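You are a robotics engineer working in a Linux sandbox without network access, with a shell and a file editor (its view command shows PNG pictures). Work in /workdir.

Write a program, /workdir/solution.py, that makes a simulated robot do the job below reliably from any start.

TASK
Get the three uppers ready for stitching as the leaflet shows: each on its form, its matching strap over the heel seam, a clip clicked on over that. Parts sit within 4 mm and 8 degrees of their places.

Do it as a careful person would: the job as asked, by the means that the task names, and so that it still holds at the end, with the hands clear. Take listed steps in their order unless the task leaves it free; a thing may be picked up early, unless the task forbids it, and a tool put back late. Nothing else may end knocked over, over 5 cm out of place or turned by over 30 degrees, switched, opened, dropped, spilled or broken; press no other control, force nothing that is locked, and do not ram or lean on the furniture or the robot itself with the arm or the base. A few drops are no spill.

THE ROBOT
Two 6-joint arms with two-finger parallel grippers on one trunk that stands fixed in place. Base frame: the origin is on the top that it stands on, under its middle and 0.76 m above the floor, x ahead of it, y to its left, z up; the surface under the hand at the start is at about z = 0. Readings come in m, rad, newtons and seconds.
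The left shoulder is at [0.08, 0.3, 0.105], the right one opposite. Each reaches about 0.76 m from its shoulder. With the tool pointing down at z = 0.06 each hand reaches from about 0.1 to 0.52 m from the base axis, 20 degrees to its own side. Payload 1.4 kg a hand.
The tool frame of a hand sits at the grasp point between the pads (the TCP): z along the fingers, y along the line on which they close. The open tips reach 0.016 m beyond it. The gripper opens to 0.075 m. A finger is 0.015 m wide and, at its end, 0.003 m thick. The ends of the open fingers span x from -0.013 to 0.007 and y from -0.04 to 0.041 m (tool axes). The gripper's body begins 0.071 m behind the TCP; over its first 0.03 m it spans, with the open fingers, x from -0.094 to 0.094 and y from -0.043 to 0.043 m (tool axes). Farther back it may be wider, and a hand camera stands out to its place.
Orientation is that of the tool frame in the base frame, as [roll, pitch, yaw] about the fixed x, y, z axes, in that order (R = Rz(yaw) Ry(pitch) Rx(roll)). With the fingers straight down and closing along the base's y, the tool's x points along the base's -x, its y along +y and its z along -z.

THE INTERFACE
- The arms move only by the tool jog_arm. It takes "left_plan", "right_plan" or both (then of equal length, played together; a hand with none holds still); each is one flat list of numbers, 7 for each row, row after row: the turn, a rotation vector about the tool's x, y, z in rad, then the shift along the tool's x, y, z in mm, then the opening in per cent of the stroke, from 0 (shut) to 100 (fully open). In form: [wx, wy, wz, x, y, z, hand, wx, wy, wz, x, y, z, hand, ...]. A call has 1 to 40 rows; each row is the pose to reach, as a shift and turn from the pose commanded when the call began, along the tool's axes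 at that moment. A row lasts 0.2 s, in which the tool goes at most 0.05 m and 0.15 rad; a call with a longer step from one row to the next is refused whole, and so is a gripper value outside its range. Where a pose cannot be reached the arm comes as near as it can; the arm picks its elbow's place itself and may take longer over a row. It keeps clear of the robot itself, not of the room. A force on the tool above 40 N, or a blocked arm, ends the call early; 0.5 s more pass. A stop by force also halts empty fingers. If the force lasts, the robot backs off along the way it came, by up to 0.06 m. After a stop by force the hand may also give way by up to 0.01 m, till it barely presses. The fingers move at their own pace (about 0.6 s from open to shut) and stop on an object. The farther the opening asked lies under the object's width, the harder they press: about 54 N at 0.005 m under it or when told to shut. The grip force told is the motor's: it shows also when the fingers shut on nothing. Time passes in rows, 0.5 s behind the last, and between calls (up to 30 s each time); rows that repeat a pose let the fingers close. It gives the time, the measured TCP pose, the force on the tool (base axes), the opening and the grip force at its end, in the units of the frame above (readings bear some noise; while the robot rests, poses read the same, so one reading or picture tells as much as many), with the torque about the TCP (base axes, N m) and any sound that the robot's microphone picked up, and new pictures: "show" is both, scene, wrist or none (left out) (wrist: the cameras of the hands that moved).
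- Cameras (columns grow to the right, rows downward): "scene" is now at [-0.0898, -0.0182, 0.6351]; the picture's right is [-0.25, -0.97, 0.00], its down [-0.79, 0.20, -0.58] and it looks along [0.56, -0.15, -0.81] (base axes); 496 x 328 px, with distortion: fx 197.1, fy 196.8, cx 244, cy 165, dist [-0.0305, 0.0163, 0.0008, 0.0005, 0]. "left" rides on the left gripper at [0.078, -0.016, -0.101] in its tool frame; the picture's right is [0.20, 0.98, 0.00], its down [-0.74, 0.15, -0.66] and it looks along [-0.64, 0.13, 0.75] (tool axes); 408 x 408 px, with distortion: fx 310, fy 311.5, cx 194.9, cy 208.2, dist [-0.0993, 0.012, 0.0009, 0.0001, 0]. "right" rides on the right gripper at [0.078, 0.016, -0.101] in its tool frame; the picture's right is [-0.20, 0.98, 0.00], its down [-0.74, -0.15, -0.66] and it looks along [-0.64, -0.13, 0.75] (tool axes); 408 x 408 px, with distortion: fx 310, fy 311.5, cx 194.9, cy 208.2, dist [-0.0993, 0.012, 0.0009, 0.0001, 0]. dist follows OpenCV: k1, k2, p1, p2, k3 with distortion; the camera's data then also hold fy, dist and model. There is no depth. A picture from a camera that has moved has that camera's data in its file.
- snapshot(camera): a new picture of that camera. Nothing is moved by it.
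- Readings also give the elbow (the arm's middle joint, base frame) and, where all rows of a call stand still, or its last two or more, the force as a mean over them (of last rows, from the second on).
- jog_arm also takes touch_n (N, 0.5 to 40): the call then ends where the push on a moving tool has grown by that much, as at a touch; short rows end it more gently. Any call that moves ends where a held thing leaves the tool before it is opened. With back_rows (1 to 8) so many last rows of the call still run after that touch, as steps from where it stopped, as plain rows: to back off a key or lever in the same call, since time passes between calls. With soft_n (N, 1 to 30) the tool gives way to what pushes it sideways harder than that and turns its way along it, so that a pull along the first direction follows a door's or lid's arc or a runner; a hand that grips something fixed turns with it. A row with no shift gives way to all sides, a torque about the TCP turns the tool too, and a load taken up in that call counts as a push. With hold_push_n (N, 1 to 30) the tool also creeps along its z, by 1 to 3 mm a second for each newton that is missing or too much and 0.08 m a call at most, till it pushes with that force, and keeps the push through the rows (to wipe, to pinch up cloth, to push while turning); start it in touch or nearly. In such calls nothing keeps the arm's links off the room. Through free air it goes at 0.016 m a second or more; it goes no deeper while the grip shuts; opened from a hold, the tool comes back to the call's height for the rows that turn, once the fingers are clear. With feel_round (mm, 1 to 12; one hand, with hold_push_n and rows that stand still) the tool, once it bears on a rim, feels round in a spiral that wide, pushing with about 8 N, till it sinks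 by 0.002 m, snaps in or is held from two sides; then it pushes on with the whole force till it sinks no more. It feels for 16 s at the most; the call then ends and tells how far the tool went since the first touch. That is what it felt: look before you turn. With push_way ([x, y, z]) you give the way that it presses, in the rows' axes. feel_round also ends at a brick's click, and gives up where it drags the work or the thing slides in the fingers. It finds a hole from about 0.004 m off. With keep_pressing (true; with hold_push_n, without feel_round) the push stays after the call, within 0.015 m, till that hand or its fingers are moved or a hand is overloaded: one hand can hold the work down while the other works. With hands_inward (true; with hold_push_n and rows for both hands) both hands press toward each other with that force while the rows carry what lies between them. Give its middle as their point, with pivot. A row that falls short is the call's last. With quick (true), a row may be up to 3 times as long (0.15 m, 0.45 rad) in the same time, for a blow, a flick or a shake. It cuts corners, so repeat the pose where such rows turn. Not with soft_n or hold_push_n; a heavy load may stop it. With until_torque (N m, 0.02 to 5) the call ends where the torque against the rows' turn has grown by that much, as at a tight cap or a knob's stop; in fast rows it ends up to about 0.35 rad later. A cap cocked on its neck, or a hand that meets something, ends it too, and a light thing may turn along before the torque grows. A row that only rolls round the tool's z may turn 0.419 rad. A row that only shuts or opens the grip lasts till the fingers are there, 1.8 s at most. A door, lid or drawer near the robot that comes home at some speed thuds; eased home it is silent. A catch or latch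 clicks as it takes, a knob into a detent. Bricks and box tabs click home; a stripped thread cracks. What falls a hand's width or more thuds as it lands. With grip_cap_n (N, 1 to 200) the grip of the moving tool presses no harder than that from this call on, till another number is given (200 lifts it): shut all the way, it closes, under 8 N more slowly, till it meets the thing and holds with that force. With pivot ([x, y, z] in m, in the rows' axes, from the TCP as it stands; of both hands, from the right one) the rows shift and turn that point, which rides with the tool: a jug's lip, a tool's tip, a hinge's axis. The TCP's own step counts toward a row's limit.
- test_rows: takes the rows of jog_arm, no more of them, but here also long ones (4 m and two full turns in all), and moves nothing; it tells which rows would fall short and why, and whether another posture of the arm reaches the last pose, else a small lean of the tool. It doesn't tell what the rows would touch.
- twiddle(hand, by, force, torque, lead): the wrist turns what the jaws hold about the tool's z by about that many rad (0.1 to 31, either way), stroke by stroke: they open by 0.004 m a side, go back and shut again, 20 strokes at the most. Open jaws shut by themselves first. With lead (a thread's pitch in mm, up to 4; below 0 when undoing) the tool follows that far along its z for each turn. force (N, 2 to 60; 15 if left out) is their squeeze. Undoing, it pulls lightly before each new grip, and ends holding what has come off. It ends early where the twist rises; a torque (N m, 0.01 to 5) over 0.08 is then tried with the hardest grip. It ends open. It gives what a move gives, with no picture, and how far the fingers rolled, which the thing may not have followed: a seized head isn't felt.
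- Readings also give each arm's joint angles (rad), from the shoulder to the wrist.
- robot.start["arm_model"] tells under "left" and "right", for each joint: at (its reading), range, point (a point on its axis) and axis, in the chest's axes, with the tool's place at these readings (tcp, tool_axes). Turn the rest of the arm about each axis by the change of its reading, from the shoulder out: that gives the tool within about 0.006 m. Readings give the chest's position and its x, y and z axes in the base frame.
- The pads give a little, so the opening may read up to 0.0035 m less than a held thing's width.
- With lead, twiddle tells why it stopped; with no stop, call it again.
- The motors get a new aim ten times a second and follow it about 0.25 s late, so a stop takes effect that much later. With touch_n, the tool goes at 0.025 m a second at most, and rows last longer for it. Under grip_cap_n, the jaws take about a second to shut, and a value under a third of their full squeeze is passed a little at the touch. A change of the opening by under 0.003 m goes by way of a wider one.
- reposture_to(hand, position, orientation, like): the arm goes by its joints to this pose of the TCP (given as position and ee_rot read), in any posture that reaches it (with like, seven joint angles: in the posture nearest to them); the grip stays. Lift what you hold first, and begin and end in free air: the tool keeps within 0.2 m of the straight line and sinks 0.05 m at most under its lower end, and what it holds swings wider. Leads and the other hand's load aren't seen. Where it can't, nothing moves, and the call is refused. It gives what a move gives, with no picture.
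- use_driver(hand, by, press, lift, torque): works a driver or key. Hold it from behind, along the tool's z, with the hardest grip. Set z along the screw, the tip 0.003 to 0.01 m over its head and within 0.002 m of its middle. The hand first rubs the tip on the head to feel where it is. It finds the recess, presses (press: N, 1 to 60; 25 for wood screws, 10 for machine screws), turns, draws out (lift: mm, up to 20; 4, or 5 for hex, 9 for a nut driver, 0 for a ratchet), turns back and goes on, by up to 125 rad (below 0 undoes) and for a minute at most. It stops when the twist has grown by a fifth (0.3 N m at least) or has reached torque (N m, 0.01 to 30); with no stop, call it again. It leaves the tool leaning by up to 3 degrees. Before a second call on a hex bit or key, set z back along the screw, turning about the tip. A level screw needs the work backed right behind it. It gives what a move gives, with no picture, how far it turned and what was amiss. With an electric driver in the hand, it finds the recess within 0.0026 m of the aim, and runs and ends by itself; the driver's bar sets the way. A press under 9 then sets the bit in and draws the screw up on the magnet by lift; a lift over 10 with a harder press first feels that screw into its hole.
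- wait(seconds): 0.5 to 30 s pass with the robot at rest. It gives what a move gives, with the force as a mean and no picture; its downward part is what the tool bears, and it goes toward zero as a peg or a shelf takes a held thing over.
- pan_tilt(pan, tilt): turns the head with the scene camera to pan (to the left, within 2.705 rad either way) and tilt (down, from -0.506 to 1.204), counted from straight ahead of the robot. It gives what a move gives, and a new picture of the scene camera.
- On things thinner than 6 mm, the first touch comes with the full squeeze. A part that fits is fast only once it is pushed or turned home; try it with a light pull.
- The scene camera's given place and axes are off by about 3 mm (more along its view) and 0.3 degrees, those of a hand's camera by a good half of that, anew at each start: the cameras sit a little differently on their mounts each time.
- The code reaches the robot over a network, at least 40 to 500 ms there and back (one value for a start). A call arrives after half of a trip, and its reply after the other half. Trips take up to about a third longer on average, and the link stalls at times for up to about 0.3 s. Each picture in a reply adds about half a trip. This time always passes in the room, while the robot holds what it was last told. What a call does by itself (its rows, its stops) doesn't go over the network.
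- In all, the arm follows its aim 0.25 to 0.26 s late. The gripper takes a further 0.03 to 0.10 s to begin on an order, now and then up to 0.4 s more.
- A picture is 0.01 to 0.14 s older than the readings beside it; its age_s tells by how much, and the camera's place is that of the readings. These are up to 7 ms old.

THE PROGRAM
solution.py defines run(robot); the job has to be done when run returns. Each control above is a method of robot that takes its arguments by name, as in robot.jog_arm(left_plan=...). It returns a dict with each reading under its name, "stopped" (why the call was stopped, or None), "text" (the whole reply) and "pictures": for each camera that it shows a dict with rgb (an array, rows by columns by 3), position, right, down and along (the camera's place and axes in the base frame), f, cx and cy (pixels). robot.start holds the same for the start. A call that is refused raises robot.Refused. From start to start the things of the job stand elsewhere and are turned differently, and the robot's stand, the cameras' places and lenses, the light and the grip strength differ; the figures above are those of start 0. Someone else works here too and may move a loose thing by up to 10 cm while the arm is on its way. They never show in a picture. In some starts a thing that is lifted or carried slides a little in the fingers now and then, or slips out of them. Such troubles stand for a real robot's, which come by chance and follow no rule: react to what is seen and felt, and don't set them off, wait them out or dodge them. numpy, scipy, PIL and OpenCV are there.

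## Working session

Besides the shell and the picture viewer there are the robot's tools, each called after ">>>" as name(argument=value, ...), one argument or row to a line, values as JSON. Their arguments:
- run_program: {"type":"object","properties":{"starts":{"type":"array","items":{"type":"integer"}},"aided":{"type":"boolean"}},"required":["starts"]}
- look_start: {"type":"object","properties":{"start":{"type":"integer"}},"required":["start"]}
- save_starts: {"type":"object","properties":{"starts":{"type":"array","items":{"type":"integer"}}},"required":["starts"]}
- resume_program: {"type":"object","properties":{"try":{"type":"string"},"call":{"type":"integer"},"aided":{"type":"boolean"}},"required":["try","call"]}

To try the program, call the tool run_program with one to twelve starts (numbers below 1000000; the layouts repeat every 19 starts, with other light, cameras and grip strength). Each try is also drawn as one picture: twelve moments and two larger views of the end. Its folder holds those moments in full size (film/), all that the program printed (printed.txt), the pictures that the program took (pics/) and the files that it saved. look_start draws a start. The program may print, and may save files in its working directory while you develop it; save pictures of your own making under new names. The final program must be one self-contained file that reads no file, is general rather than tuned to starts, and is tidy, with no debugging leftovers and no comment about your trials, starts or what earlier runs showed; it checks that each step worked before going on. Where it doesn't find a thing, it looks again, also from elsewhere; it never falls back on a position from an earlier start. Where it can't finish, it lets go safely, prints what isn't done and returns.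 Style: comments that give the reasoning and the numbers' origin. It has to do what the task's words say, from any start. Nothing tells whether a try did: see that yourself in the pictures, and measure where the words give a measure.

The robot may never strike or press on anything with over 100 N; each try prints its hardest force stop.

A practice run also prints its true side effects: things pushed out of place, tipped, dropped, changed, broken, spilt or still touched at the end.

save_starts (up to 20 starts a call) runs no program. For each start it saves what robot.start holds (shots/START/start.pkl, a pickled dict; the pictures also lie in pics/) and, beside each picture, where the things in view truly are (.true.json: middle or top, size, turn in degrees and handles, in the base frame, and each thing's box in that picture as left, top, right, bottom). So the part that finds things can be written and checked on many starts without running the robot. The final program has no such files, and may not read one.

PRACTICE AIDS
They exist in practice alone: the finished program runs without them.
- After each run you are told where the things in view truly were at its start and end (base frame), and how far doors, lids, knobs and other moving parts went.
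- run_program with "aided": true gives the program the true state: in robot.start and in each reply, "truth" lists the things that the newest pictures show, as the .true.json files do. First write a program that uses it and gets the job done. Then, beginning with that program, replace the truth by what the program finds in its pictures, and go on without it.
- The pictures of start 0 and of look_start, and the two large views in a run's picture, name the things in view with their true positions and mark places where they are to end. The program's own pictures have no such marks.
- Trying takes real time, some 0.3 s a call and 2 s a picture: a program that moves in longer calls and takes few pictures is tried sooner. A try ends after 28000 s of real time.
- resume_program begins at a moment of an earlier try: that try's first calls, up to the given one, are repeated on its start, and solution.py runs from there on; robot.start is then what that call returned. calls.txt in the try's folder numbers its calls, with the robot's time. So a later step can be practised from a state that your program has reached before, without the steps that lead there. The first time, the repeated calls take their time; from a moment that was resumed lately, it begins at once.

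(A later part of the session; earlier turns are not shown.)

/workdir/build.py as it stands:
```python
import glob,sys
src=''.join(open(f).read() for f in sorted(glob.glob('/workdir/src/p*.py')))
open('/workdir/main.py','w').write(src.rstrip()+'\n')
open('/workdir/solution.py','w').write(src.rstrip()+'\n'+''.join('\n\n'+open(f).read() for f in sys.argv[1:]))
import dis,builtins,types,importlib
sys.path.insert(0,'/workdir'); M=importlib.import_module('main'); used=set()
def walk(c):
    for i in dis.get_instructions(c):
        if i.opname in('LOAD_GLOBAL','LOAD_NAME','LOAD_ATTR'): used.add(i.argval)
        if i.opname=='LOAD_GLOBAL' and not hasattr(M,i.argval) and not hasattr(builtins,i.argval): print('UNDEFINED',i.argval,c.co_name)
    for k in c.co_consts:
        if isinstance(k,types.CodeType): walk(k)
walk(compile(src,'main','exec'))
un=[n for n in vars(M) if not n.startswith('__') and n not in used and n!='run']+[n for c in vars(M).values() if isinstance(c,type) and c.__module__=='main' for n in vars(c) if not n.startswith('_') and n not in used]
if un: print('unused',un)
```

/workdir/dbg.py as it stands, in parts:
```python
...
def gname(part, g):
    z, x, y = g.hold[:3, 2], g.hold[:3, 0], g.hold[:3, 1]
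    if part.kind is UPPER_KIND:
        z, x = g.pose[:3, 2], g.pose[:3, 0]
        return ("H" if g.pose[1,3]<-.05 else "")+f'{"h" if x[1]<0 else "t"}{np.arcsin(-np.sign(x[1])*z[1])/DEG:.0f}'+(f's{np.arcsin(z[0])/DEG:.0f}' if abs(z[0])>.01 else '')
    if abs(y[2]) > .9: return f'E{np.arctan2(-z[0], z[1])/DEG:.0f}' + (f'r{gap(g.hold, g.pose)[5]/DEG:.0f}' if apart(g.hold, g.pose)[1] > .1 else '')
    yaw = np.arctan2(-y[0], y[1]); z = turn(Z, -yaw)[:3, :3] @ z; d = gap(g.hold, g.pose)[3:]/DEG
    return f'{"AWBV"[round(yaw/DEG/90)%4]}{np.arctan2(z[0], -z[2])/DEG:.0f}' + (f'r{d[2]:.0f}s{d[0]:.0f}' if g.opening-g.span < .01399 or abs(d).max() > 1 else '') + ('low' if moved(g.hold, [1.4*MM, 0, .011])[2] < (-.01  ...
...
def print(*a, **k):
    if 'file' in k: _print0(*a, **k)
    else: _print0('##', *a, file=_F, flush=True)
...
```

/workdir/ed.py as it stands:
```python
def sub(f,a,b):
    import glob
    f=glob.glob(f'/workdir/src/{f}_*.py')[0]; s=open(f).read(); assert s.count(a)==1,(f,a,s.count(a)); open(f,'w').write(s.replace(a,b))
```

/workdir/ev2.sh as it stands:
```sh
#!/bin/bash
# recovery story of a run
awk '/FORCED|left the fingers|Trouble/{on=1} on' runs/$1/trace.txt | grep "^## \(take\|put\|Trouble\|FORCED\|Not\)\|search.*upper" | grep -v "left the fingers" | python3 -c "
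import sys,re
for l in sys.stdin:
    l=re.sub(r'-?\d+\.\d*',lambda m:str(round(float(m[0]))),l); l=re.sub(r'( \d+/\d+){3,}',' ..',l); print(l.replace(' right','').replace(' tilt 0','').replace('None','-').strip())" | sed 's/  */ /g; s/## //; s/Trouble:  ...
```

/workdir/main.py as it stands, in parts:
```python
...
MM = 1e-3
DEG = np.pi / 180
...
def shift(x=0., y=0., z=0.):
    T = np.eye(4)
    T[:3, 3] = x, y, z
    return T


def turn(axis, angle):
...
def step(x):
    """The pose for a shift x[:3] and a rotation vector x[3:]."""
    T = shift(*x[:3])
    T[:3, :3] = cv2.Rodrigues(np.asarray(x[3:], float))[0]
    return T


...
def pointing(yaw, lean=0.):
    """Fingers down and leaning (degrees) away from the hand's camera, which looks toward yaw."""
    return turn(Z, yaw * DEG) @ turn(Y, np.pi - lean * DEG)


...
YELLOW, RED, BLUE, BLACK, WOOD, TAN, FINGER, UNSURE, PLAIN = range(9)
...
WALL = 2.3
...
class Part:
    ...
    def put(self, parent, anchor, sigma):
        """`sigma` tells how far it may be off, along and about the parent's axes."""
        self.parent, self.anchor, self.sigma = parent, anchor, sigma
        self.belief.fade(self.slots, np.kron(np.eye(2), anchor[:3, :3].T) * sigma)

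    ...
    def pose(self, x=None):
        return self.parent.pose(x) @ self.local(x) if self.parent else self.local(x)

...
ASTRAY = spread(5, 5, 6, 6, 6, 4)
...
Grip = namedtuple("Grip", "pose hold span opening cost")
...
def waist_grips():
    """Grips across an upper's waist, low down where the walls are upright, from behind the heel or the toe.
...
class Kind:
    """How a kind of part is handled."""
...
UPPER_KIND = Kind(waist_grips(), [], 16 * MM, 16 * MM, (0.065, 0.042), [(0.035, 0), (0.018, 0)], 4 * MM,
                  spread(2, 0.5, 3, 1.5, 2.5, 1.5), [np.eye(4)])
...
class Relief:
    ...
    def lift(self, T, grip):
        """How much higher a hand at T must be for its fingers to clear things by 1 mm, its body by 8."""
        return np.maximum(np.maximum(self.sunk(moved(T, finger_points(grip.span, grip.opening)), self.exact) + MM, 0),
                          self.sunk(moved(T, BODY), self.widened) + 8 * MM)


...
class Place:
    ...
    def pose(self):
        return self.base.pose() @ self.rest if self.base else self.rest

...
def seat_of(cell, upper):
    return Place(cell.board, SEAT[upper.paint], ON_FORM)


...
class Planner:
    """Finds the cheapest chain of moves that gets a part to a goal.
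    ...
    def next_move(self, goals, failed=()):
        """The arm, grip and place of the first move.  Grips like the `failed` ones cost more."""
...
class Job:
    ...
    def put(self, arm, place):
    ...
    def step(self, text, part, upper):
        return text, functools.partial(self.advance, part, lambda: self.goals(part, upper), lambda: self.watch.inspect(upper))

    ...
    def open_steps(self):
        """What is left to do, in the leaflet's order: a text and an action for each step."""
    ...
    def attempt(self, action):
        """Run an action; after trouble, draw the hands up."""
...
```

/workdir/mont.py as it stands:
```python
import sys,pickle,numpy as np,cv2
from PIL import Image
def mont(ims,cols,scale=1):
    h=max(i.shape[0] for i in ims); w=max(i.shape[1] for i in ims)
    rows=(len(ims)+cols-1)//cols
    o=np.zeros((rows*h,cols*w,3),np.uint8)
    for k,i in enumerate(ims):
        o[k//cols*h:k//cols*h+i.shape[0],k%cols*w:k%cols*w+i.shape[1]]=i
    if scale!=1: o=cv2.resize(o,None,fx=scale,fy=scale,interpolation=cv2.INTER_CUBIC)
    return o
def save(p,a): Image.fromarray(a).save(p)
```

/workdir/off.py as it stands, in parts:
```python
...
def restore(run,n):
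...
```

>>> run_program(
  starts=[72,73,74,75,66,67],
)

```text
start 72: the program ran to its end; ended at 737 s after 163 calls; force stops 0; side effects: none; picture: runs/029_start72/film.png
truly, at the start (base frame, m): red moulded upper middle [0.348, -0.568, 0.027], turned 160.0 degrees; red folded strap middle [0.165, -0.55, 0.043], turned -80.0 degrees; black moulded upper middle [0.291, 0.025, 0.028], turned -86.0 degrees; black folded strap middle [0.149, -0.457, 0.043], turned -80.0 degrees; blue moulded upper middle [0.322, 0.221, 0.029], turned -86.0 degrees; blue folded strap middle [0.157, -0.503, 0.043], turned -80.0 degrees; binding clip middle [0.1, -0.465, 0.04], turned -80.0 degrees; binding clip middle [0.108, -0.512, 0.04], turned -80.0 degrees; binding clip middle [0.115, -0.558, 0.04], turned -80.0 degrees; leaflet middle [0.592, -0.234, 0.135], turned -90.0 degrees; gel heel pad middle [0.375, 0.47, 0.018], turned -90.0 degrees; white bow middle [0.45, 0.475, 0.005], turned -82.0 degrees; parts rest middle [0.3, 0.512, 0.008], turned -90.0 degrees; right insole middle [0.295, 0.55, 0.017], turned -90.0 degrees; strap holder middle [0.132, -0.508, 0.032], turned -80.0 degrees
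truly, at the end (base frame, m): red moulded upper middle [0.348, -0.568, 0.027], turned 160.0 degrees; red folded strap middle [0.165, -0.55, 0.043], turned -80.0 degrees; black moulded upper middle [0.345, -0.229, 0.04], turned -90.0 degrees; blue moulded upper middle [0.348, -0.297, 0.048], turned -97.0 degrees; binding clip middle [0.1, -0.465, 0.04], turned -80.0 degrees; binding clip middle [0.108, -0.512, 0.04], turned -80.0 degrees; binding clip middle [0.115, -0.558, 0.04], turned -80.0 degrees; gel heel pad middle [0.375, 0.47, 0.018], turned -90.0 degrees; parts rest middle [0.3, 0.512, 0.008], turned -90.0 degrees; strap holder middle [0.132, -0.508, 0.032], turned -80.0 degrees; white bow middle [0.45, 0.475, 0.005], turned -82.0 degrees; leaflet middle [0.592, -0.234, 0.135], turned -90.0 degrees
black upper has left the fingers. | blue upper has left the fingers. | Trouble: no grip gets the blue upper from where it is to its place. | Trouble: no grip gets the blue upper from where it is to its place. | Trouble: no grip gets the blue upper from where it is to its place. | Not done GIVEN UP the blue upper on its form

start 73: the program ran to its end; ended at 576 s after 205 calls; force stops 0; side effects: none; picture: runs/029_start73/film.png
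truly, at the start (base frame, m): red moulded upper middle [0.437, -0.55, 0.027], turned 171.0 degrees; red folded strap middle [0.259, -0.636, 0.043], turned -117.0 degrees; black moulded upper middle [0.28, 0.012, 0.028], turned -88.0 degrees; black folded strap middle [0.301, -0.552, 0.043], turned -117.0 degrees; blue moulded upper middle [0.258, 0.216, 0.029], turned -100.0 degrees; blue folded strap middle [0.28, -0.594, 0.043], turned -117.0 degrees; binding clip middle [0.257, -0.529, 0.04], turned -117.0 degrees; binding clip middle [0.235, -0.571, 0.04], turned -117.0 degrees; binding clip middle [0.214, -0.613, 0.04], turned -117.0 degrees; gel heel pad middle [0.375, 0.47, 0.018], turned -90.0 degrees; white bow middle [0.45, 0.475, 0.005], turned -82.0 degrees; leaflet middle [0.606, -0.203, 0.135], turned -90.0 degrees; parts rest middle [0.3, 0.512, 0.008], turned -90.0 degrees; right insole middle [0.295, 0.55, 0.017], turned -90.0 degrees; strap holder middle [0.258, -0.583, 0.032], turned -117.0 degrees
truly, at the end (base frame, m): red moulded upper middle [0.34, -0.115, 0.039], turned -90.0 degrees; red folded strap middle [0.259, -0.636, 0.043], turned -117.0 degrees; black moulded upper middle [0.343, -0.23, 0.04], turned -90.0 degrees; black folded strap middle [0.301, -0.552, 0.043], turned -117.0 degrees; blue moulded upper middle [0.346, -0.344, 0.041], turned -90.0 degrees; blue folded strap middle [0.28, -0.594, 0.043], turned -117.0 degrees; binding clip middle [0.257, -0.529, 0.04], turned -117.0 degrees; binding clip middle [0.235, -0.571, 0.04], turned -117.0 degrees; binding clip middle [0.214, -0.613, 0.04], turned -117.0 degrees; forefoot cushion middle [0.313, 0.47, 0.017], turned -90.0 degrees; steel shank middle [0.24, 0.47,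 0.017], turned -90.0 degrees; gel heel pad middle [0.375, 0.47, 0.018], turned -90.0 degrees; parts rest middle [0.3, 0.512, 0.008], turned -90.0 degrees; strap holder middle [0.258, -0.583, 0.032], turned -117.0 degrees; right insole middle [0.295, 0.55, 0.017], turned -90.0 degrees; white bow middle [0.45, 0.475, 0.005], turned -82.0 degrees
black upper has left the fingers. | fingers met something 40 mm before the blue upper. | blue upper has left the fingers. | red upper has left the fingers. | All uppers on

start 74: the program ran to its end; ended at 563 s after 152 calls; force stops 0; side effects: none; picture: runs/029_start74/film.png
truly, at the start (base frame, m): red moulded upper middle [0.427, -0.583, 0.027], turned -165.0 degrees; red folded strap middle [0.169, -0.558, 0.043], turned -103.0 degrees; black moulded upper middle [0.295, 0.052, 0.028], turned -77.0 degrees; black folded strap middle [0.191, -0.467, 0.043], turned -103.0 degrees; blue moulded upper middle [0.302, 0.227, 0.029], turned -83.0 degrees; blue folded strap middle [0.18, -0.513, 0.043], turned -103.0 degrees; binding clip middle [0.142, -0.455, 0.04], turned -103.0 degrees; binding clip middle [0.131, -0.501, 0.04], turned -103.0 degrees; binding clip middle [0.12, -0.547, 0.04], turned -103.0 degrees; leaflet middle [0.549, -0.226, 0.135], turned -90.0 degrees; white bow middle [0.4, 0.475, 0.005], turned -82.0 degrees; parts rest middle [0.25, 0.512, 0.008], turned -90.0 degrees; steel shank middle [0.19, 0.47, 0.017], turned -90.0 degrees; right insole middle [0.245, 0.55, 0.017], turned -90.0 degrees; strap holder middle [0.155, -0.507, 0.032], turned -103.0 degrees; right cup sole middle [0.25, 0.647, 0.007], turned -88.0 degrees
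truly, at the end (base frame, m): red moulded upper middle [0.291, -0.116, 0.039], turned -90.0 degrees; red folded strap middle [0.169, -0.558, 0.043], turned -103.0 degrees; black moulded upper middle [0.294, -0.23, 0.04], turned -90.0 degrees; blue moulded upper middle [0.297, -0.344, 0.041], turned -90.0 degrees; binding clip middle [0.131, -0.501, 0.04], turned -103.0 degrees; binding clip middle [0.12, -0.547, 0.04], turned -103.0 degrees; strap holder middle [0.155, -0.507, 0.032], turned -103.0 degrees; white bow middle [0.4, 0.475, 0.005], turned -82.0 degrees; leaflet middle [0.549, -0.226, 0.135], turned -90.0 degrees
black upper has left the fingers. | blue upper has left the fingers. | All uppers on

start 75: the program ran to its end; ended at 568 s after 176 calls; force stops 0; side effects: none; picture: runs/029_start75/film.png
truly, at the start (base frame, m): red moulded upper middle [0.431, -0.67, 0.027], turned -161.0 degrees; red folded strap middle [0.303, -0.648, 0.043], turned -76.0 degrees; black moulded upper middle [0.286, -0.081, 0.028], turned -87.0 degrees; black folded strap middle [0.28, -0.557, 0.043], turned -76.0 degrees; blue moulded upper middle [0.206, 0.082, 0.029], turned -112.0 degrees; blue folded strap middle [0.291, -0.602, 0.043], turned -76.0 degrees; binding clip middle [0.231, -0.569, 0.04], turned -76.0 degrees; binding clip middle [0.243, -0.615, 0.04], turned -76.0 degrees; binding clip middle [0.254, -0.66, 0.04], turned -76.0 degrees; gel heel pad middle [0.375, 0.37, 0.018], turned -90.0 degrees; white bow middle [0.45, 0.375, 0.005], turned -82.0 degrees; forefoot cushion middle [0.313, 0.37, 0.017], turned -90.0 degrees; parts rest middle [0.3, 0.412, 0.008], turned -90.0 degrees; leaflet middle [0.592, -0.312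, 0.135], turned -91.0 degrees; steel shank middle [0.24, 0.37, 0.017], turned -90.0 degrees; right insole middle [0.295, 0.45, 0.017], turned -90.0 degrees
truly, at the end (base frame, m): red moulded upper middle [0.34, -0.215, 0.039], turned -90.0 degrees; red folded strap middle [0.303, -0.648, 0.043], turned -76.0 degrees; black moulded upper middle [0.344, -0.331, 0.04], turned -90.0 degrees; black folded strap middle [0.28, -0.557, 0.043], turned -76.0 degrees; blue moulded upper middle [0.348, -0.446, 0.041], turned -90.0 degrees; blue folded strap middle [0.291, -0.602, 0.043], turned -76.0 degrees; binding clip middle [0.231, -0.569, 0.04], turned -76.0 degrees; binding clip middle [0.243, -0.615, 0.04], turned -76.0 degrees; binding clip middle [0.254, -0.66, 0.04], turned -76.0 degrees; right insole middle [0.295, 0.45, 0.017], turned -90.0 degrees; parts rest middle [0.3, 0.412, 0.008], turned -90.0 degrees; strap holder middle [0.267, -0.608, 0.032], turned -76.0 degrees; forefoot cushion middle [0.313, 0.37, 0.017], turned -90.0 degrees; right cup sole middle [0.3, 0.547, 0.007], turned -88.0 degrees; steel shank middle [0.24, 0.37, 0.017], turned -90.0 degrees; gel heel pad middle [0.375, 0.37, 0.018], turned -90.0 degrees
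black upper has left the fingers. | blue upper has left the fingers. | red upper has left the fingers. | All uppers on

start 66: the program ran to its end; ended at 2222 s after 443 calls; force stops 0; side effects: none; picture: runs/029_start66/film.png
truly, at the start (base frame, m): red moulded upper middle [0.484, -0.551, 0.027], turned -179.0 degrees; black moulded upper middle [0.336, 0.01, 0.028], turned -86.0 degrees; blue moulded upper middle [0.288, 0.151, 0.029], turned -101.0 degrees; blue folded strap middle [0.254, -0.512, 0.043], turned -68.0 degrees; binding clip middle [0.19, -0.487, 0.04], turned -68.0 degrees; binding clip middle [0.207, -0.53, 0.04], turned -68.0 degrees; binding clip middle [0.225, -0.574, 0.04], turned -68.0 degrees; gel heel pad middle [0.375, 0.47, 0.018], turned -90.0 degrees; white bow middle [0.45, 0.475, 0.005], turned -82.0 degrees; leaflet middle [0.598, -0.194, 0.135], turned -88.0 degrees; parts rest middle [0.3, 0.512, 0.008], turned -90.0 degrees; right insole middle [0.295, 0.55, 0.017], turned -90.0 degrees; strap holder middle [0.23, -0.521, 0.032], turned -68.0 degrees; right cup sole middle [0.3, 0.647, 0.007], turned -88.0 degrees
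truly, at the end (base frame, m): red moulded upper middle [0.444, -0.223, 0.039], turned 32.0 degrees; red folded strap middle [0.271, -0.555, 0.043], turned -68.0 degrees; black moulded upper middle [0.343, -0.23, 0.04], turned -90.0 degrees; black folded strap middle [0.236, -0.468, 0.043], turned -68.0 degrees; blue moulded upper middle [0.349, -0.345, 0.041], turned -90.0 degrees; blue folded strap middle [0.254, -0.512, 0.043], turned -68.0 degrees; binding clip middle [0.207, -0.53, 0.04], turned -68.0 degrees; binding clip middle [0.225, -0.574, 0.04], turned -68.0 degrees; forefoot cushion middle [0.313, 0.47, 0.017], turned -90.0 degrees; strap holder middle [0.23, -0.521, 0.032], turned -68.0 degrees; steel shank middle [0.24, 0.47, 0.017], turned -90.0 degrees; gel heel pad middle [0.375, 0.47, 0.018], turned -90.0 degrees; parts rest middle [0.3, 0.512, 0.008], turned -90.0 degrees; right insole middle [0.295, 0.55, 0.017], turned -90.0 degrees; white bow middle [0.45, 0.475, 0.005], turned -82.0 degrees; right cup sole middle [0.3, 0.647, 0.007], turned -88.0 degrees
red upper has left the fingers. | red upper is nowhere to be seen. | red upper is nowhere to be seen. | red upper is nowhere to be seen. | red upper is nowhere to be seen. | Not done GIVEN UP the red upper on its form

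start 67: the program ran to its end; ended at 743 s after 227 calls; force stops 0; side effects: none; picture: runs/029_start67/film.png
truly, at the start (base frame, m): red moulded upper middle [0.337, -0.593, 0.027], turned 159.0 degrees; red folded strap middle [0.164, -0.556, 0.043], turned -111.0 degrees; black moulded upper middle [0.348, 0.025, 0.028], turned -90.0 degrees; black folded strap middle [0.198, -0.468, 0.043], turned -111.0 degrees; blue moulded upper middle [0.329, 0.214, 0.029], turned -62.0 degrees; blue folded strap middle [0.181, -0.512, 0.043], turned -111.0 degrees; binding clip middle [0.152, -0.45, 0.04], turned -111.0 degrees; binding clip middle [0.135, -0.494, 0.04], turned -111.0 degrees; binding clip middle [0.117, -0.538, 0.04], turned -111.0 degrees; leaflet middle [0.592, -0.256, 0.135], turned -89.0 degrees; gel heel pad middle [0.375, 0.47, 0.018], turned -90.0 degrees; forefoot cushion middle [0.313, 0.47, 0.017], turned -90.0 degrees; white bow middle [0.45, 0.475, 0.005], turned -82.0 degrees; parts rest middle [0.3, 0.512, 0.008], turned -90.0 degrees; right insole middle [0.295, 0.55, 0.017], turned -90.0 degrees; strap holder middle [0.158, -0.503, 0.032], turned -111.0 degrees
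truly, at the end (base frame, m): red moulded upper middle [0.342, -0.115, 0.039], turned -90.0 degrees; red folded strap middle [0.164, -0.556, 0.043], turned -111.0 degrees; black moulded upper middle [0.344, -0.23, 0.04], turned -90.0 degrees; blue moulded upper middle [0.348, -0.345, 0.041], turned -90.0 degrees; binding clip middle [0.135, -0.494, 0.04], turned -111.0 degrees; binding clip middle [0.117, -0.538, 0.04], turned -111.0 degrees; parts rest middle [0.3, 0.512, 0.008], turned -90.0 degrees; strap holder middle [0.158, -0.503, 0.032], turned -111.0 degrees; white bow middle [0.45, 0.475, 0.005], turned -82.0 degrees; leaflet middle [0.592, -0.256, 0.135], turned -89.0 degrees
black upper has left the fingers. | blue upper has left the fingers. | red upper has left the fingers. | All uppers on
```

```bash
cd /workdir; ./ev2.sh 029_start72 | tail -22 | head -14; echo; ./ev2.sh 029_start66 | grep -A22 "drop red" | cut -c1-120;  grep -n "search.*red upper" runs/029_start66/trace.txt | cut -c1-150 | sed -n 2,14p; echo;  ./ev2.sh 029_start73 | sed -n 1,30p
```

```text
search44 c112 blue upper False 6s
search45 c114 blue upper False 0s
search46 c117 blue upper False 6s
search47 c120 blue upper False 0s
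search50 c124 blue upper True 25s .. - [343 -306 21 -11 -11 -96] sig 6
search52 c126 blue upper True 24s .. - [345 -306 21 -10 -11 -96] sig 6
Trouble: no grip gets the blue upper .
search53 c129 blue upper False 5s
search54 c131 blue upper False 0s
search55 c135 blue upper False 4s
search56 c138 blue upper False 0s
search59 c142 blue upper True 27s .. - [345 -306 23 -11 -11 -96] sig 6
search61 c144 blue upper True 32s .. - [345 -306 21 -10 -11 -96] sig 6
Trouble: no grip gets the blue upper .

FORCED drop red upper row 15
search61 c177 red upper False 3s ..
search62 c179 red upper False 3s ..
search63 c183 red upper False 3s ..
search64 c186 red upper False 0s
search67 c190 red upper False 30s ..
search69 c192 red upper False 27s ..
search72 c196 red upper False 28s ..
search75 c200 red upper False 35s ..
search83 c212 red upper False 28s ..
search87 c216 red upper False 35s ..
search89 c218 red upper False 19s ..
search96 c231 red upper False 26s ..
! red upper is nowhere to be seen.
search103 c244 red upper False 2s ..
search104 c246 red upper False 2s ..
search105 c250 red upper False 2s ..
search106 c253 red upper False 0s
search109 c257 red upper False 23s ..
search112 c259 red upper False 25s ..
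search116 c263 red upper False 27s ..
search121 c269 red upper False 30s ..
search125 c273 red upper False 39s ..
220:  search61 c177 red upper False 3s 7/13 3/9 4/4 3/4 3/6
222:  search62 c179 red upper False 3s 0/0 0/0 0/0 0/0 0/3
226:  search63 c183 red upper False 3s 8/16 3/5 3/6 3/10 10/15
229:  search64 c186 red upper False 0s
234:  search67 c190 red upper False 30s 12/96 12/74 26/161 35/170 66/205 95/210
237:  search69 c192 red upper False 27s 14/100 15/105 12/137 14/150 90/235 94/236
242:  search72 c196 red upper False 28s 16/121 9/99 22/240 16/177 103/225 7/241
247:  search75 c200 red upper False 35s 10/115 9/102 25/182 10/130 4/114 31/224 9/137 35/137 14/152 4/144
261:  search83 c212 red upper False 28s 8/101 21/153 29/244 37/244 107/221 40/230
267:  search87 c216 red upper False 35s 65/158 14/158 11/239 5/190 60/165 98/300 80/179 48/323 26/262 28/219
270:  search89 c218 red upper False 19s 9/93 0/74 9/114 4/150 0/150 0/141
284:  search96 c231 red upper False 26s 18/73 11/50 15/69 0/34 0/97 11/90
301:  search103 c244 red upper False 2s 7/14 3/8 2/4 3/4 3/5

FORCED drop black upper row 6
search17 c33 black upper False 5s ..
search18 c35 black upper False 4s ..
search19 c39 black upper False 5s ..
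search20 c42 black upper False 4s ..
search23 c46 black upper True 13s .. - [341 -95 22 -11 -12 -87] sig 6
search26 c48 black upper True 19s .. - [342 -94 22 -11 -12 -86] sig 6
take black upper h8 from - [342 -94 22 -11 -12 -86]
put black upper on board [350 -230 12 0 0 -90]
take blue upper h0s-15 from - [263 216 0 0 0 -100]
! fingers met something 40 mm before the blue upper.
take blue upper h0s-15 from - [263 217 0 0 0 -100]
put blue upper on board [354 -346 12 0 0 -90]
FORCED drop blue upper row 17
search41 c108 blue upper True 5s .. - [297 162 0 0 0 -110] sig 0
take blue upper h8s-8 from - [297 162 0 0 0 -110]
put blue upper on board [354 -346 12 0 0 -90]
take red upper h8 from - [438 -549 0 0 0 172]
put red upper on board [347 -115 12 0 0 -90]
FORCED drop red upper row 22
search53 c161 red upper True 4s 16/19 20/22 - [364 -160 0 0 0 -90] sig 0
search55 c163 red upper True 20s .. - [351 -144 21 12 12 -92] sig 6
search57 c165 red upper True 24s .. - [351 -145 22 12 11 -92] sig 6
take red upper h8 from - [351 -145 22 12 11 -92]
put red upper on board [347 -115 12 0 0 -90]
```

```bash
cd /workdir && python3 off.py 029_start72 50 52 && cp v/a.png v/b.png && python3 off.py 029_start66 67 69 72 83 && python3 -c "
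from PIL import Image
import numpy as np
a=np.array(Image.open('v/a.png')); b=np.array(Image.open('v/b.png'))
a[612:,612:]=b
Image.fromarray(a).resize((1500,1000)).save('v/a.png')"; grep -n -B14 "fingers met" runs/029_start73/trace.txt | cut -c1-150
```

```text
99-c80 t274 r n3 [ 315.  -231.1   32.9] F [-0.1  0.   0.2] w75.0
100-c81 t276 r n8 [ 314.8 -230.5   80.9] F [-0.7 -0.6 -0.2] w75.0
101-c82 t281 r n17 [ 226.3 -210.9  118.2] F [0.2 0.6 0.5] w75.0
102-  fit34 c83 black upper:293/295 board:195/206 fingers:137/138 cam [-0.2  1.   0.2 -0.  -0.1  0.1]
103-## inspect black upper [ 0.4  0.   0.   0.   0.  -0.2]
104-## take blue upper right h0s-15 from None [262.6 215.5  -0.   -0.    0.1 -99.8]
105-c84 t289 r n20 [228.6 221.8  93.1] F [-1.2 -4.  -0.8] w75.0
106-  fit35 c85 blue upper:245/258 board:0/0 fingers:172/177 cam [-0.6 -1.5  1.3 -0.2 -0.1 -0.1]
107-c86 t292 r n3 [229.  222.9  63. ] F [1.  0.8 0.3] w75.0
108-c87 t293 r n1 [229.5 222.   67.9] F [1.1 3.1 1. ] w75.0
109-c88 t294 r n1 [227.3 222.5  69. ] F [-1.4 -2.9 -1.3] w75.0
110-  fit36 c89 blue upper:267/270 board:0/0 fingers:164/177 cam [-0.1 -0.2  0.2 -0.   0.   0. ]
111-c90 t297 r n1 [227.8 223.2  67.5] F [ 0.9  0.9 -0.3] w75.0
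112-c91 t298 r n1 [228.  222.8  71.8] F [-1.  -3.9 -1.1] w75.0
113:## Trouble: the fingers met something 40 mm before the blue upper.
```

View /workdir/v/a.png

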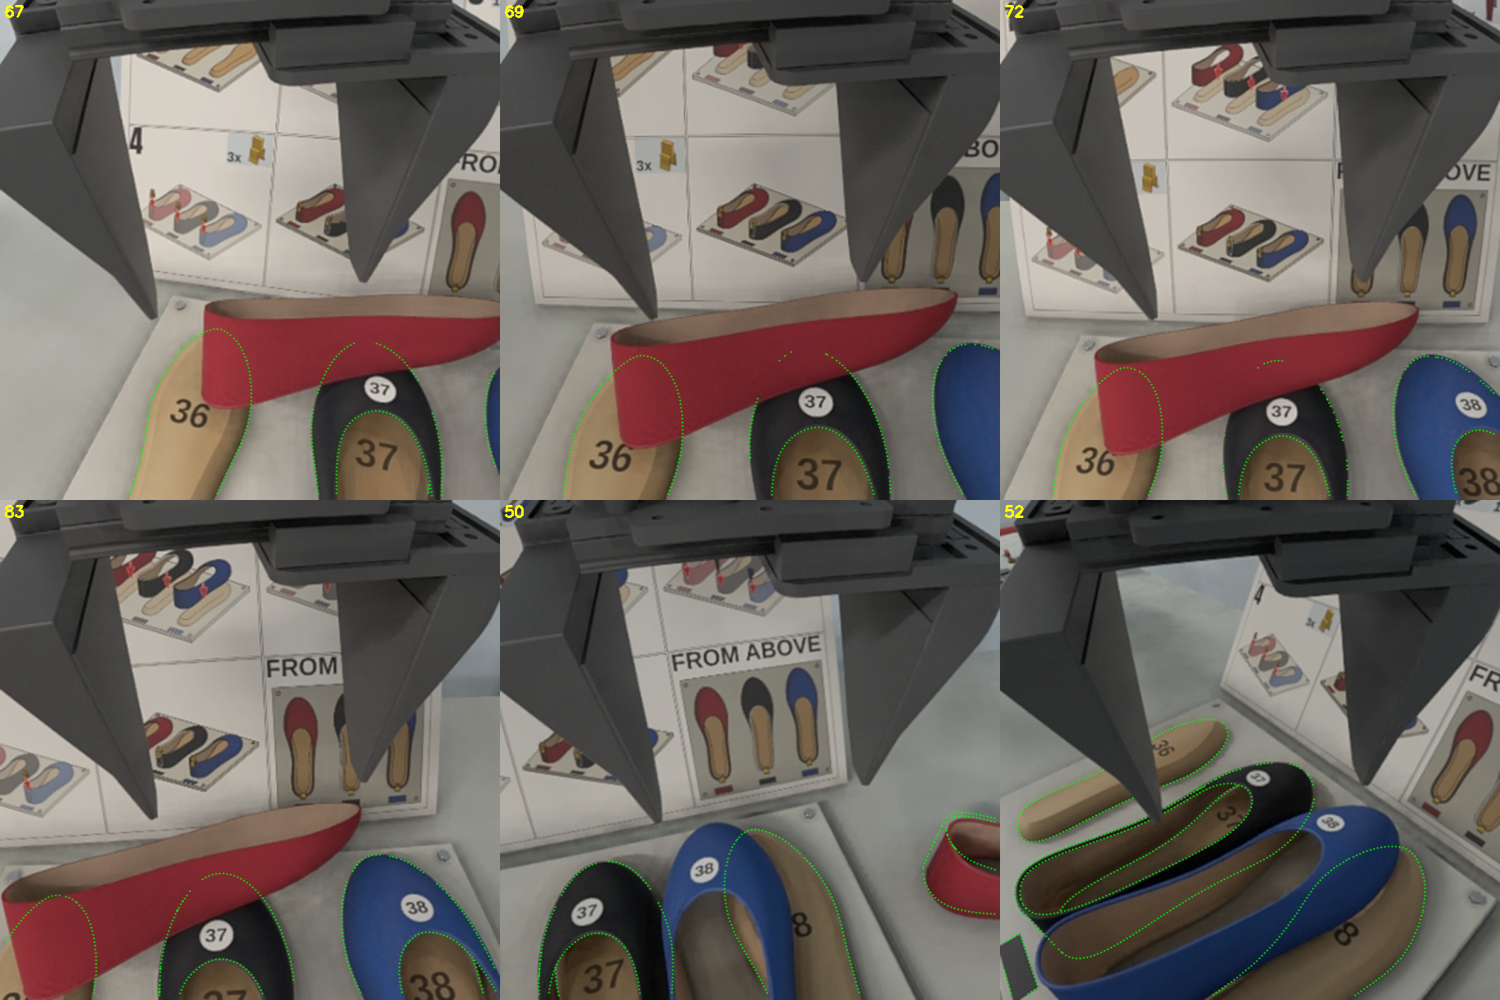

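```bash
cd /workdir && sed -n 1,161p src/p2_shapes.py
```

```text
# ----------------------------------------------------------------------------------- shapes
# All sizes (mm) were measured by fitting these meshes to pictures of the hand cameras.
# Each part's y points toward the toe when it is in its place, its z up.

# Paints.  TAN is a strap's inner face.  UNSURE may look like wood or black: the holder's mirroring
# plate, and the shaded inside of an upper.  PLAIN is any other colour.
YELLOW, RED, BLUE, BLACK, WOOD, TAN, FINGER, UNSURE, PLAIN = range(9)
NAMES = {RED: "red", BLACK: "black", BLUE: "blue"}
SIZE = {RED: 0.972, BLACK: 1.0, BLUE: 1.028}  # sizes 36, 37 and 38, by their lengths

# Round an upper of size 37, from the heel: foot x, y; rim x, y, z; then the two inner control
# points of the wall's Bezier curve: out and up from the foot, out and down from the rim.
UPPER = np.array([
    [-1.3, -119.8, -2.0, -120.2, 55.2, 0.4, 18.1, -0.6, 17.8],
    [16.2, -113.5, 15.0, -114.2, 55.0, -0.1, 18.1, -0.1, 17.7],
    [24.9, -95.8, 22.6, -97.1, 51.9, -0.4, 18.0, 1.8, 17.8],
    [26.9, -65.6, 24.0, -71.7, 45.6, -0.3, 16.9, 1.3, 15.9],
    [28.3, -25.6, 24.3, -41.2, 39.8, -0.4, 15.7, 2.5, 13.1],
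    [33.9, 14.6, 25.5, -11.1, 36.3, -0.7, 15.3, 3.5, 8.8],
    [37.6, 49.2, 24.8, 16.2, 34.6, -0.1, 15.5, 6.9, 5.1],
    [28.9, 85.5, 18.1, 37.1, 34.8, 0.1, 15.8, 17.0, 3.8],
    [12.6, 110.1, 7.7, 47.5, 35.9, 0.7, 16.7, 27.0, 1.9],
    [-5.8, 118.9, -3.0, 50.6, 36.0, 1.1, 19.0, 32.4, 0.5],
    [-22.7, 112.5, -12.9, 47.8, 36.0, 1.3, 18.0, 27.0, 1.0],
    [-36.8, 88.6, -23.3, 37.8, 35.6, 0.4, 15.0, 16.0, 2.8],
    [-41.8, 51.7, -27.9, 17.8, 34.8, -0.1, 14.9, 5.7, 3.6],
    [-33.8, 16.8, -25.7, -9.6, 36.8, -0.8, 15.1, 2.0, 8.0],
    [-26.4, -23.7, -24.7, -39.4, 40.5, -0.4, 15.7, 1.1, 13.0],
    [-28.5, -64.5, -26.6, -70.7, 45.9, 0.0, 16.9, 0.6, 16.0],
    [-28.1, -95.5, -26.0, -97.1, 51.8, 0.1, 18.0, 0.8, 18.0],
    [-19.1, -113.5, -18.7, -114.0, 54.9, 0.4, 18.1, -0.2, 17.9]])
WALL = 2.3
# Round the foot of its form, in the seated upper's axes; and the form's inset at each height.
FORM = np.array([
    [-3.4, -114.7], [12.3, -110.3], [20.6, -94.8], [22.7, -65.8], [24.2, -25.6], [29.9, 15.0],
    [33.6, 48.6], [24.7, 83.8], [9.3, 106.3], [-5.6, 113.9], [-19.1, 108.5], [-32.2, 86.2],
    [-37.2, 50.9], [-29.5, 17.6], [-22.6, -22.4], [-24.7, -62.9], [-24.8, -92.7], [-17.9, -108.9]])
FORM_INSET = [(0, 0), (0.6, 3.4), (3.3, 8.9), (10.6, 15.4)]
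# The centre lines of a strap and of half a clip: y, z and width, from the inside of the fold.
STRAP = [(-4.4, -44.0, 9.0), (-3.4, -38.3, 9.7), (-3.3, -1.1, 15), (-2.6, 0.3, 15), (-1.2, 0.9, 15),
         (1.2, 0.9, 15), (2.6, 0.3, 15), (3.3, -1.1, 15), (3.5, -16.9, 15), (4.5, -21.8, 15)]
STRAP_THICKNESS = 1.9
CLIP = [(7.0, -16.5, 13), (5.7, -10.7, 13), (5.7, -1.2, 13), (5.1, 0.2, 13), (3.7, 0.8, 13)]
# Cuts through a finger in tool axes: z, x from and to, y from and to (from the pad).
FINGER_CUTS = [(-55.5, -56, 6.9, 3.5, 25.9), (-28.3, -43.7, 6.9, 1.8, 14.4), (-11.7, -28.9, 6.9, 0.9, 7.6),
               (0.8, -17.5, 6.9, 0.1, 5.5), (13.9, -5.7, 6.9, 0, 3.1), (15.9, -3.8, 6.6, 0.1, 2.6)]

BOARD_TOP = 12.1
# Where the uppers sit on the board: 115.3 apart, red on the left, their heels in one line.
SEAT = {paint: shift(((k - 1) * 115.3 + 2) * MM, 113 * (SIZE[paint] - 1) * MM, BOARD_TOP * MM)
        for k, paint in enumerate([RED, BLACK, BLUE])}
# Where straps hang on the holder's plate and clips sit on its rail.
STRAP_SLOTS = [shift(x * MM, 25.1 * MM, 63.7 * MM) for x in (-47, 0, 47)]
CLIP_SLOTS = [shift(x * MM, -25.3 * MM, 39.8 * MM) for x in (-47, 0, 47)]


class Mesh:
    """A closed surface of painted triangles."""

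    def __init__(self, points, faces, paint):
        self.points, self.faces, self.paint = points, faces, paint
        self.middle = (points.min(0) + points.max(0)) / 2
        edges = np.sort(np.concatenate([faces[:, [0, 1]], faces[:, [1, 2]], faces[:, [2, 0]]]), 1)
        order = np.lexsort(edges.T)
        self.edges = edges[order][::2]
        self.sides = np.tile(np.arange(len(faces)), 3)[order].reshape(-1, 2)  # an edge's two faces

    def __add__(self, other):
        return Mesh(np.vstack([self.points, other.points]),
                    np.vstack([self.faces, other.faces + len(self.points)]), np.r_[self.paint, other.paint])

    def placed(self, T):
        return Mesh(moved(T, self.points), self.faces, self.paint)


def loft(rings, paint, hoop=False):
    """A skin over rings of points (mm), capped at both ends or closed to a hoop."""
    rings = np.asarray(rings, float) * MM
    count, size, _ = rings.shape
    points = rings.reshape(-1, 3)
    bands = count if hoop else count - 1
    band, k = np.divmod(np.arange(bands * size), size)
    a, b, c, d = [(band + i) % count * size + (k + j) % size for i in (0, 1) for j in (0, 1)]
    faces = np.vstack([np.c_[a, b, d], np.c_[a, d, c]])
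    paints = np.tile(np.broadcast_to(paint, bands)[band], 2)
    if not hoop:
        k, last, hub = np.arange(size), (count - 1) * size, np.full(size, len(points))
        faces = np.vstack([faces, np.c_[(k + 1) % size, k, hub], np.c_[last + k, last + (k + 1) % size, hub + 1]])
        points = np.vstack([points, rings[0].mean(0), rings[-1].mean(0)])
        paints = np.r_[paints, [paint] * 2 * size]
    return Mesh(points, faces if np.linalg.det(points[faces]).sum() > 0 else faces[:, ::-1], paints)


def block(x, y, z, paint=PLAIN):
    return loft([[(x[0], y[0], h), (x[1], y[0], h), (x[1], y[1], h), (x[0], y[1], h)] for h in z], paint)


def ribbon(line, thickness, paint):
    across = np.gradient(np.array(line)[:, :2], axis=0)[:, ::-1] * [-1, 1]
    across *= thickness / 2 / np.linalg.norm(across, axis=1)[:, None]
    return loft([[(-w / 2, y + a, z + b), (w / 2, y + a, z + b), (w / 2, y - a, z - b), (-w / 2, y - a, z - b)]
                 for (y, z, w), (a, b) in zip(line, across)], paint)


def smoothed(table, factor):
    spline = CubicSpline(np.arange(len(table) + 1), np.vstack([table, table[:1]]), bc_type="periodic")
    return spline(np.arange(len(table) * factor) / factor)


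def outward(ring):
    along = np.roll(ring, -1, 0) - np.roll(ring, 1, 0)
    return np.c_[along[:, 1], -along[:, 0], 0 * along[:, 0]] / np.hypot(along[:, 0], along[:, 1])[:, None]


def upper_mesh(paint):
    t = smoothed(UPPER, 4)
    up = np.array([0, 0, 1.])
    foot, rim = np.c_[t[:, :2], 0 * t[:, 0]], t[:, 2:5]
    low = foot + outward(foot) * t[:, 5:6] + up * t[:, 6:7]
    high = rim + outward(rim) * t[:, 7:8] - up * t[:, 8:9]
    outside = [(1 - v) ** 3 * foot + 3 * v * (1 - v) ** 2 * low + 3 * v * v * (1 - v) * high + v ** 3 * rim
               for v in (0, 0.15, 0.3, 0.5, 0.7, 0.85, 1)]
    edge = [rim - outward(rim) * WALL * part + up * z for part, z in [(0.3, 0.9), (0.7, 0.9), (1, 0), (1, -1.3)]]
    lining = [outside[3] - outward(foot) * WALL - 2 * up, foot - outward(foot) * WALL]
    shell = loft(np.array(outside + edge + lining) * SIZE[paint], [paint] * 10 + [UNSURE] * 2 + [paint], hoop=True)
    return shell + loft([lining[1][::2] * SIZE[paint] + up * z for z in (0, 0.1)], UNSURE)


def board_mesh():
    mesh = block((-180, 180), (-165, 140), (0, BOARD_TOP - 0.2))
    for paint, seat in SEAT.items():
        foot = np.c_[smoothed(FORM, 3) * SIZE[paint], np.zeros(3 * len(FORM))]
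        mesh += loft([foot - outward(foot) * inset + [0, 0, z] for inset, z in FORM_INSET], WOOD).placed(seat)
        tag = block((-23.8, 20), (-152.6, -136.8), (BOARD_TOP - 0.1, BOARD_TOP + 0.1), paint)
        mesh += tag.placed(shift(seat[0, 3]))
    return mesh


def holder_mesh():
    return (block((-75, 75), (-50, 50), (0, 11.1), WOOD) + block((-70.3, 70.3), (-29, -21.8), (10, 39.8), WOOD)
            + block((-70.5, 70.5), (23.8, 26.3), (10, 63.7), UNSURE))


def strap_mesh(paint):
    mesh = ribbon(STRAP, STRAP_THICKNESS, paint)
    mesh.paint[2:8 * (len(STRAP) - 1):4] = TAN  # the third side of each band
    return mesh


def clip_mesh():
    bow = [(-y, z, w) for y, z, w in CLIP] + CLIP[::-1]
    return ribbon(bow, 1.8, YELLOW) + block((-6, 6), (-2.45, 2.45), (0.8, 14.9), YELLOW)


def fingers_mesh(width):
    one, other = [loft([[(a, way * c, z), (b, way * c, z), (b, way * d, z), (a, way * d, z)]
                        for z, a, b, c, d in FINGER_CUTS], FINGER).placed(shift(0, way * width / 2))
                  for way in (1, -1)]
    return one + other
```

```bash
cd /workdir && cat > e1.py <<'E'
from ed import sub
sub('p4b', '''def lying(side, tipped):''', '''def wall_pinches():
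    """A last resort for an upper that lies against another: one side wall, which leans in by 5 degrees, above the form."""
    grips = []
    for side, yaw, lean, slant in itertools.product((1, -1), (90, -90), (8, -8, 22), (0, 12, -12)):
        wall = shift(0.025 * side, -0.055, 0.036) @ turn(Y, -5 * side * DEG)
        grips.append(Grip(*[wall @ turn(Y, angle * DEG) @ pointing(yaw, lean) for angle in (slant, 0)], WALL * MM, 0.024,
                          4 + abs(lean - 8) / 100 + (slant / 12) ** 2))
    return grips


def lying(side, tipped):''')
sub('p4b', "UPPER_KIND = Kind(waist_grips(), [],", "UPPER_KIND = Kind(waist_grips() + wall_pinches(), [],")
E
python3 e1.py; sed -i 's/return ("H" if g.pose\[1,3\]<-.05 else "")/return ("P" if g.span<.01 else "H" if g.pose[1,3]<-.05 else "")/' dbg.py
cat > wall.py <<'E'
# ---- development only: wall pinches first
UPPER_KIND.grips = [g._replace(cost=g.cost - 4) if g.span < .01 else g._replace(cost=g.cost + 4) for g in UPPER_KIND.grips]
_TRIED = Counter()
def _work(self):
    for text, action in iter(lambda: next(self.open_steps(), None), None):
        _TRIED[text] += 1
        if 'strap' in text: print('All uppers on'); return
        if _TRIED[text] > 2 or len(_LOG) > 200: print('Not done GIVEN UP', text); return
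        self.attempt(action)
Job.work = _work
Job.finish = lambda self: [self.attempt(arm.park) for arm in self.cell.arms.values()]
E
python3 build.py dbg.py wall.py; cat > t.py <<'E'
from fall import *
cell,view,cam,_=restore('029_start72',53); part=cell.uppers[BLUE]
part.put(None, step(np.r_[.345,-.306,.021,np.array([-10,-11,-96])*DEG]), ASTRAY)
pl=Planner(cell,part); a,g,p=pl.next_move([seat_of(cell,part)]); print(pl.cost,g.span,g.pose[:3,3]*1e3,p.base and p.base.name, pl.relief.lift(part.pose()@g.pose,g))
E
python3 t.py
```

```text
unused ['poses', 'shifts']
4.0 0.0023 [ 25. -55.  36.] board 0.0
```

>>> run_program(
  starts=[72,74],
)

```text
start 72: the program ran to its end; ended at 170 s after 41 calls; force stops 0; side effects: none; picture: runs/030_start72/film.png
truly, at the start (base frame, m): red moulded upper middle [0.348, -0.568, 0.027], turned 160.0 degrees; red folded strap middle [0.165, -0.55, 0.043], turned -80.0 degrees; black moulded upper middle [0.291, 0.025, 0.028], turned -86.0 degrees; black folded strap middle [0.149, -0.457, 0.043], turned -80.0 degrees; blue moulded upper middle [0.322, 0.221, 0.029], turned -86.0 degrees; blue folded strap middle [0.157, -0.503, 0.043], turned -80.0 degrees; binding clip middle [0.1, -0.465, 0.04], turned -80.0 degrees; binding clip middle [0.108, -0.512, 0.04], turned -80.0 degrees; binding clip middle [0.115, -0.558, 0.04], turned -80.0 degrees; leaflet middle [0.592, -0.234, 0.135], turned -90.0 degrees; gel heel pad middle [0.375, 0.47, 0.018], turned -90.0 degrees; white bow middle [0.45, 0.475, 0.005], turned -82.0 degrees; parts rest middle [0.3, 0.512, 0.008], turned -90.0 degrees; right insole middle [0.295, 0.55, 0.017], turned -90.0 degrees; strap holder middle [0.132, -0.508,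 0.032], turned -80.0 degrees
truly, at the end (base frame, m): red moulded upper middle [0.348, -0.568, 0.027], turned 160.0 degrees; red folded strap middle [0.165, -0.55, 0.043], turned -80.0 degrees; black moulded upper middle [0.346, -0.193, 0.049], turned -88.0 degrees; blue moulded upper middle [0.322, 0.221, 0.029], turned -86.0 degrees; binding clip middle [0.1, -0.465, 0.04], turned -80.0 degrees; binding clip middle [0.108, -0.512, 0.04], turned -80.0 degrees; binding clip middle [0.115, -0.558, 0.04], turned -80.0 degrees; forefoot cushion middle [0.313, 0.47, 0.017], turned -90.0 degrees; steel shank middle [0.24, 0.47, 0.017], turned -90.0 degrees; gel heel pad middle [0.375, 0.47, 0.018], turned -90.0 degrees; parts rest middle [0.3, 0.512, 0.008], turned -90.0 degrees; right insole middle [0.295, 0.55, 0.017], turned -90.0 degrees; strap holder middle [0.132, -0.508, 0.032], turned -80.0 degrees; white bow middle [0.45, 0.475, 0.005], turned -82.0 degrees; right cup sole middle [0.3, 0.647, 0.007], turned -88.0 degrees; low heel middle [0.458, 0.647, 0.007], turned -86.0 degrees
black upper has left the fingers. | Not done GIVEN UP the black upper on its form

start 74: the program ran to its end; ended at 347 s after 155 calls; force stops 0; side effects: none; picture: runs/030_start74/film.png
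truly, at the start (base frame, m): red moulded upper middle [0.427, -0.583, 0.027], turned -165.0 degrees; red folded strap middle [0.169, -0.558, 0.043], turned -103.0 degrees; black moulded upper middle [0.295, 0.052, 0.028], turned -77.0 degrees; black folded strap middle [0.191, -0.467, 0.043], turned -103.0 degrees; blue moulded upper middle [0.302, 0.227, 0.029], turned -83.0 degrees; blue folded strap middle [0.18, -0.513, 0.043], turned -103.0 degrees; binding clip middle [0.142, -0.455, 0.04], turned -103.0 degrees; binding clip middle [0.131, -0.501, 0.04], turned -103.0 degrees; binding clip middle [0.12, -0.547, 0.04], turned -103.0 degrees; leaflet middle [0.549, -0.226, 0.135], turned -90.0 degrees; white bow middle [0.4, 0.475, 0.005], turned -82.0 degrees; parts rest middle [0.25, 0.512, 0.008], turned -90.0 degrees; steel shank middle [0.19, 0.47, 0.017], turned -90.0 degrees; right insole middle [0.245, 0.55, 0.017], turned -90.0 degrees; strap holder middle [0.155, -0.507, 0.032], turned -103.0 degrees; right cup sole middle [0.25, 0.647, 0.007], turned -88.0 degrees
truly, at the end (base frame, m): red moulded upper middle [0.29, -0.116, 0.039], turned -90.0 degrees; red folded strap middle [0.169, -0.558, 0.043], turned -103.0 degrees; black moulded upper middle [0.293, -0.23, 0.04], turned -90.0 degrees; blue moulded upper middle [0.297, -0.345, 0.041], turned -90.0 degrees; binding clip middle [0.12, -0.547, 0.04], turned -103.0 degrees; parts rest middle [0.25, 0.512, 0.008], turned -90.0 degrees; strap holder middle [0.155, -0.507, 0.032], turned -103.0 degrees; white bow middle [0.4, 0.475, 0.005], turned -82.0 degrees; leaflet middle [0.549, -0.226, 0.135], turned -90.0 degrees
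All uppers on
```

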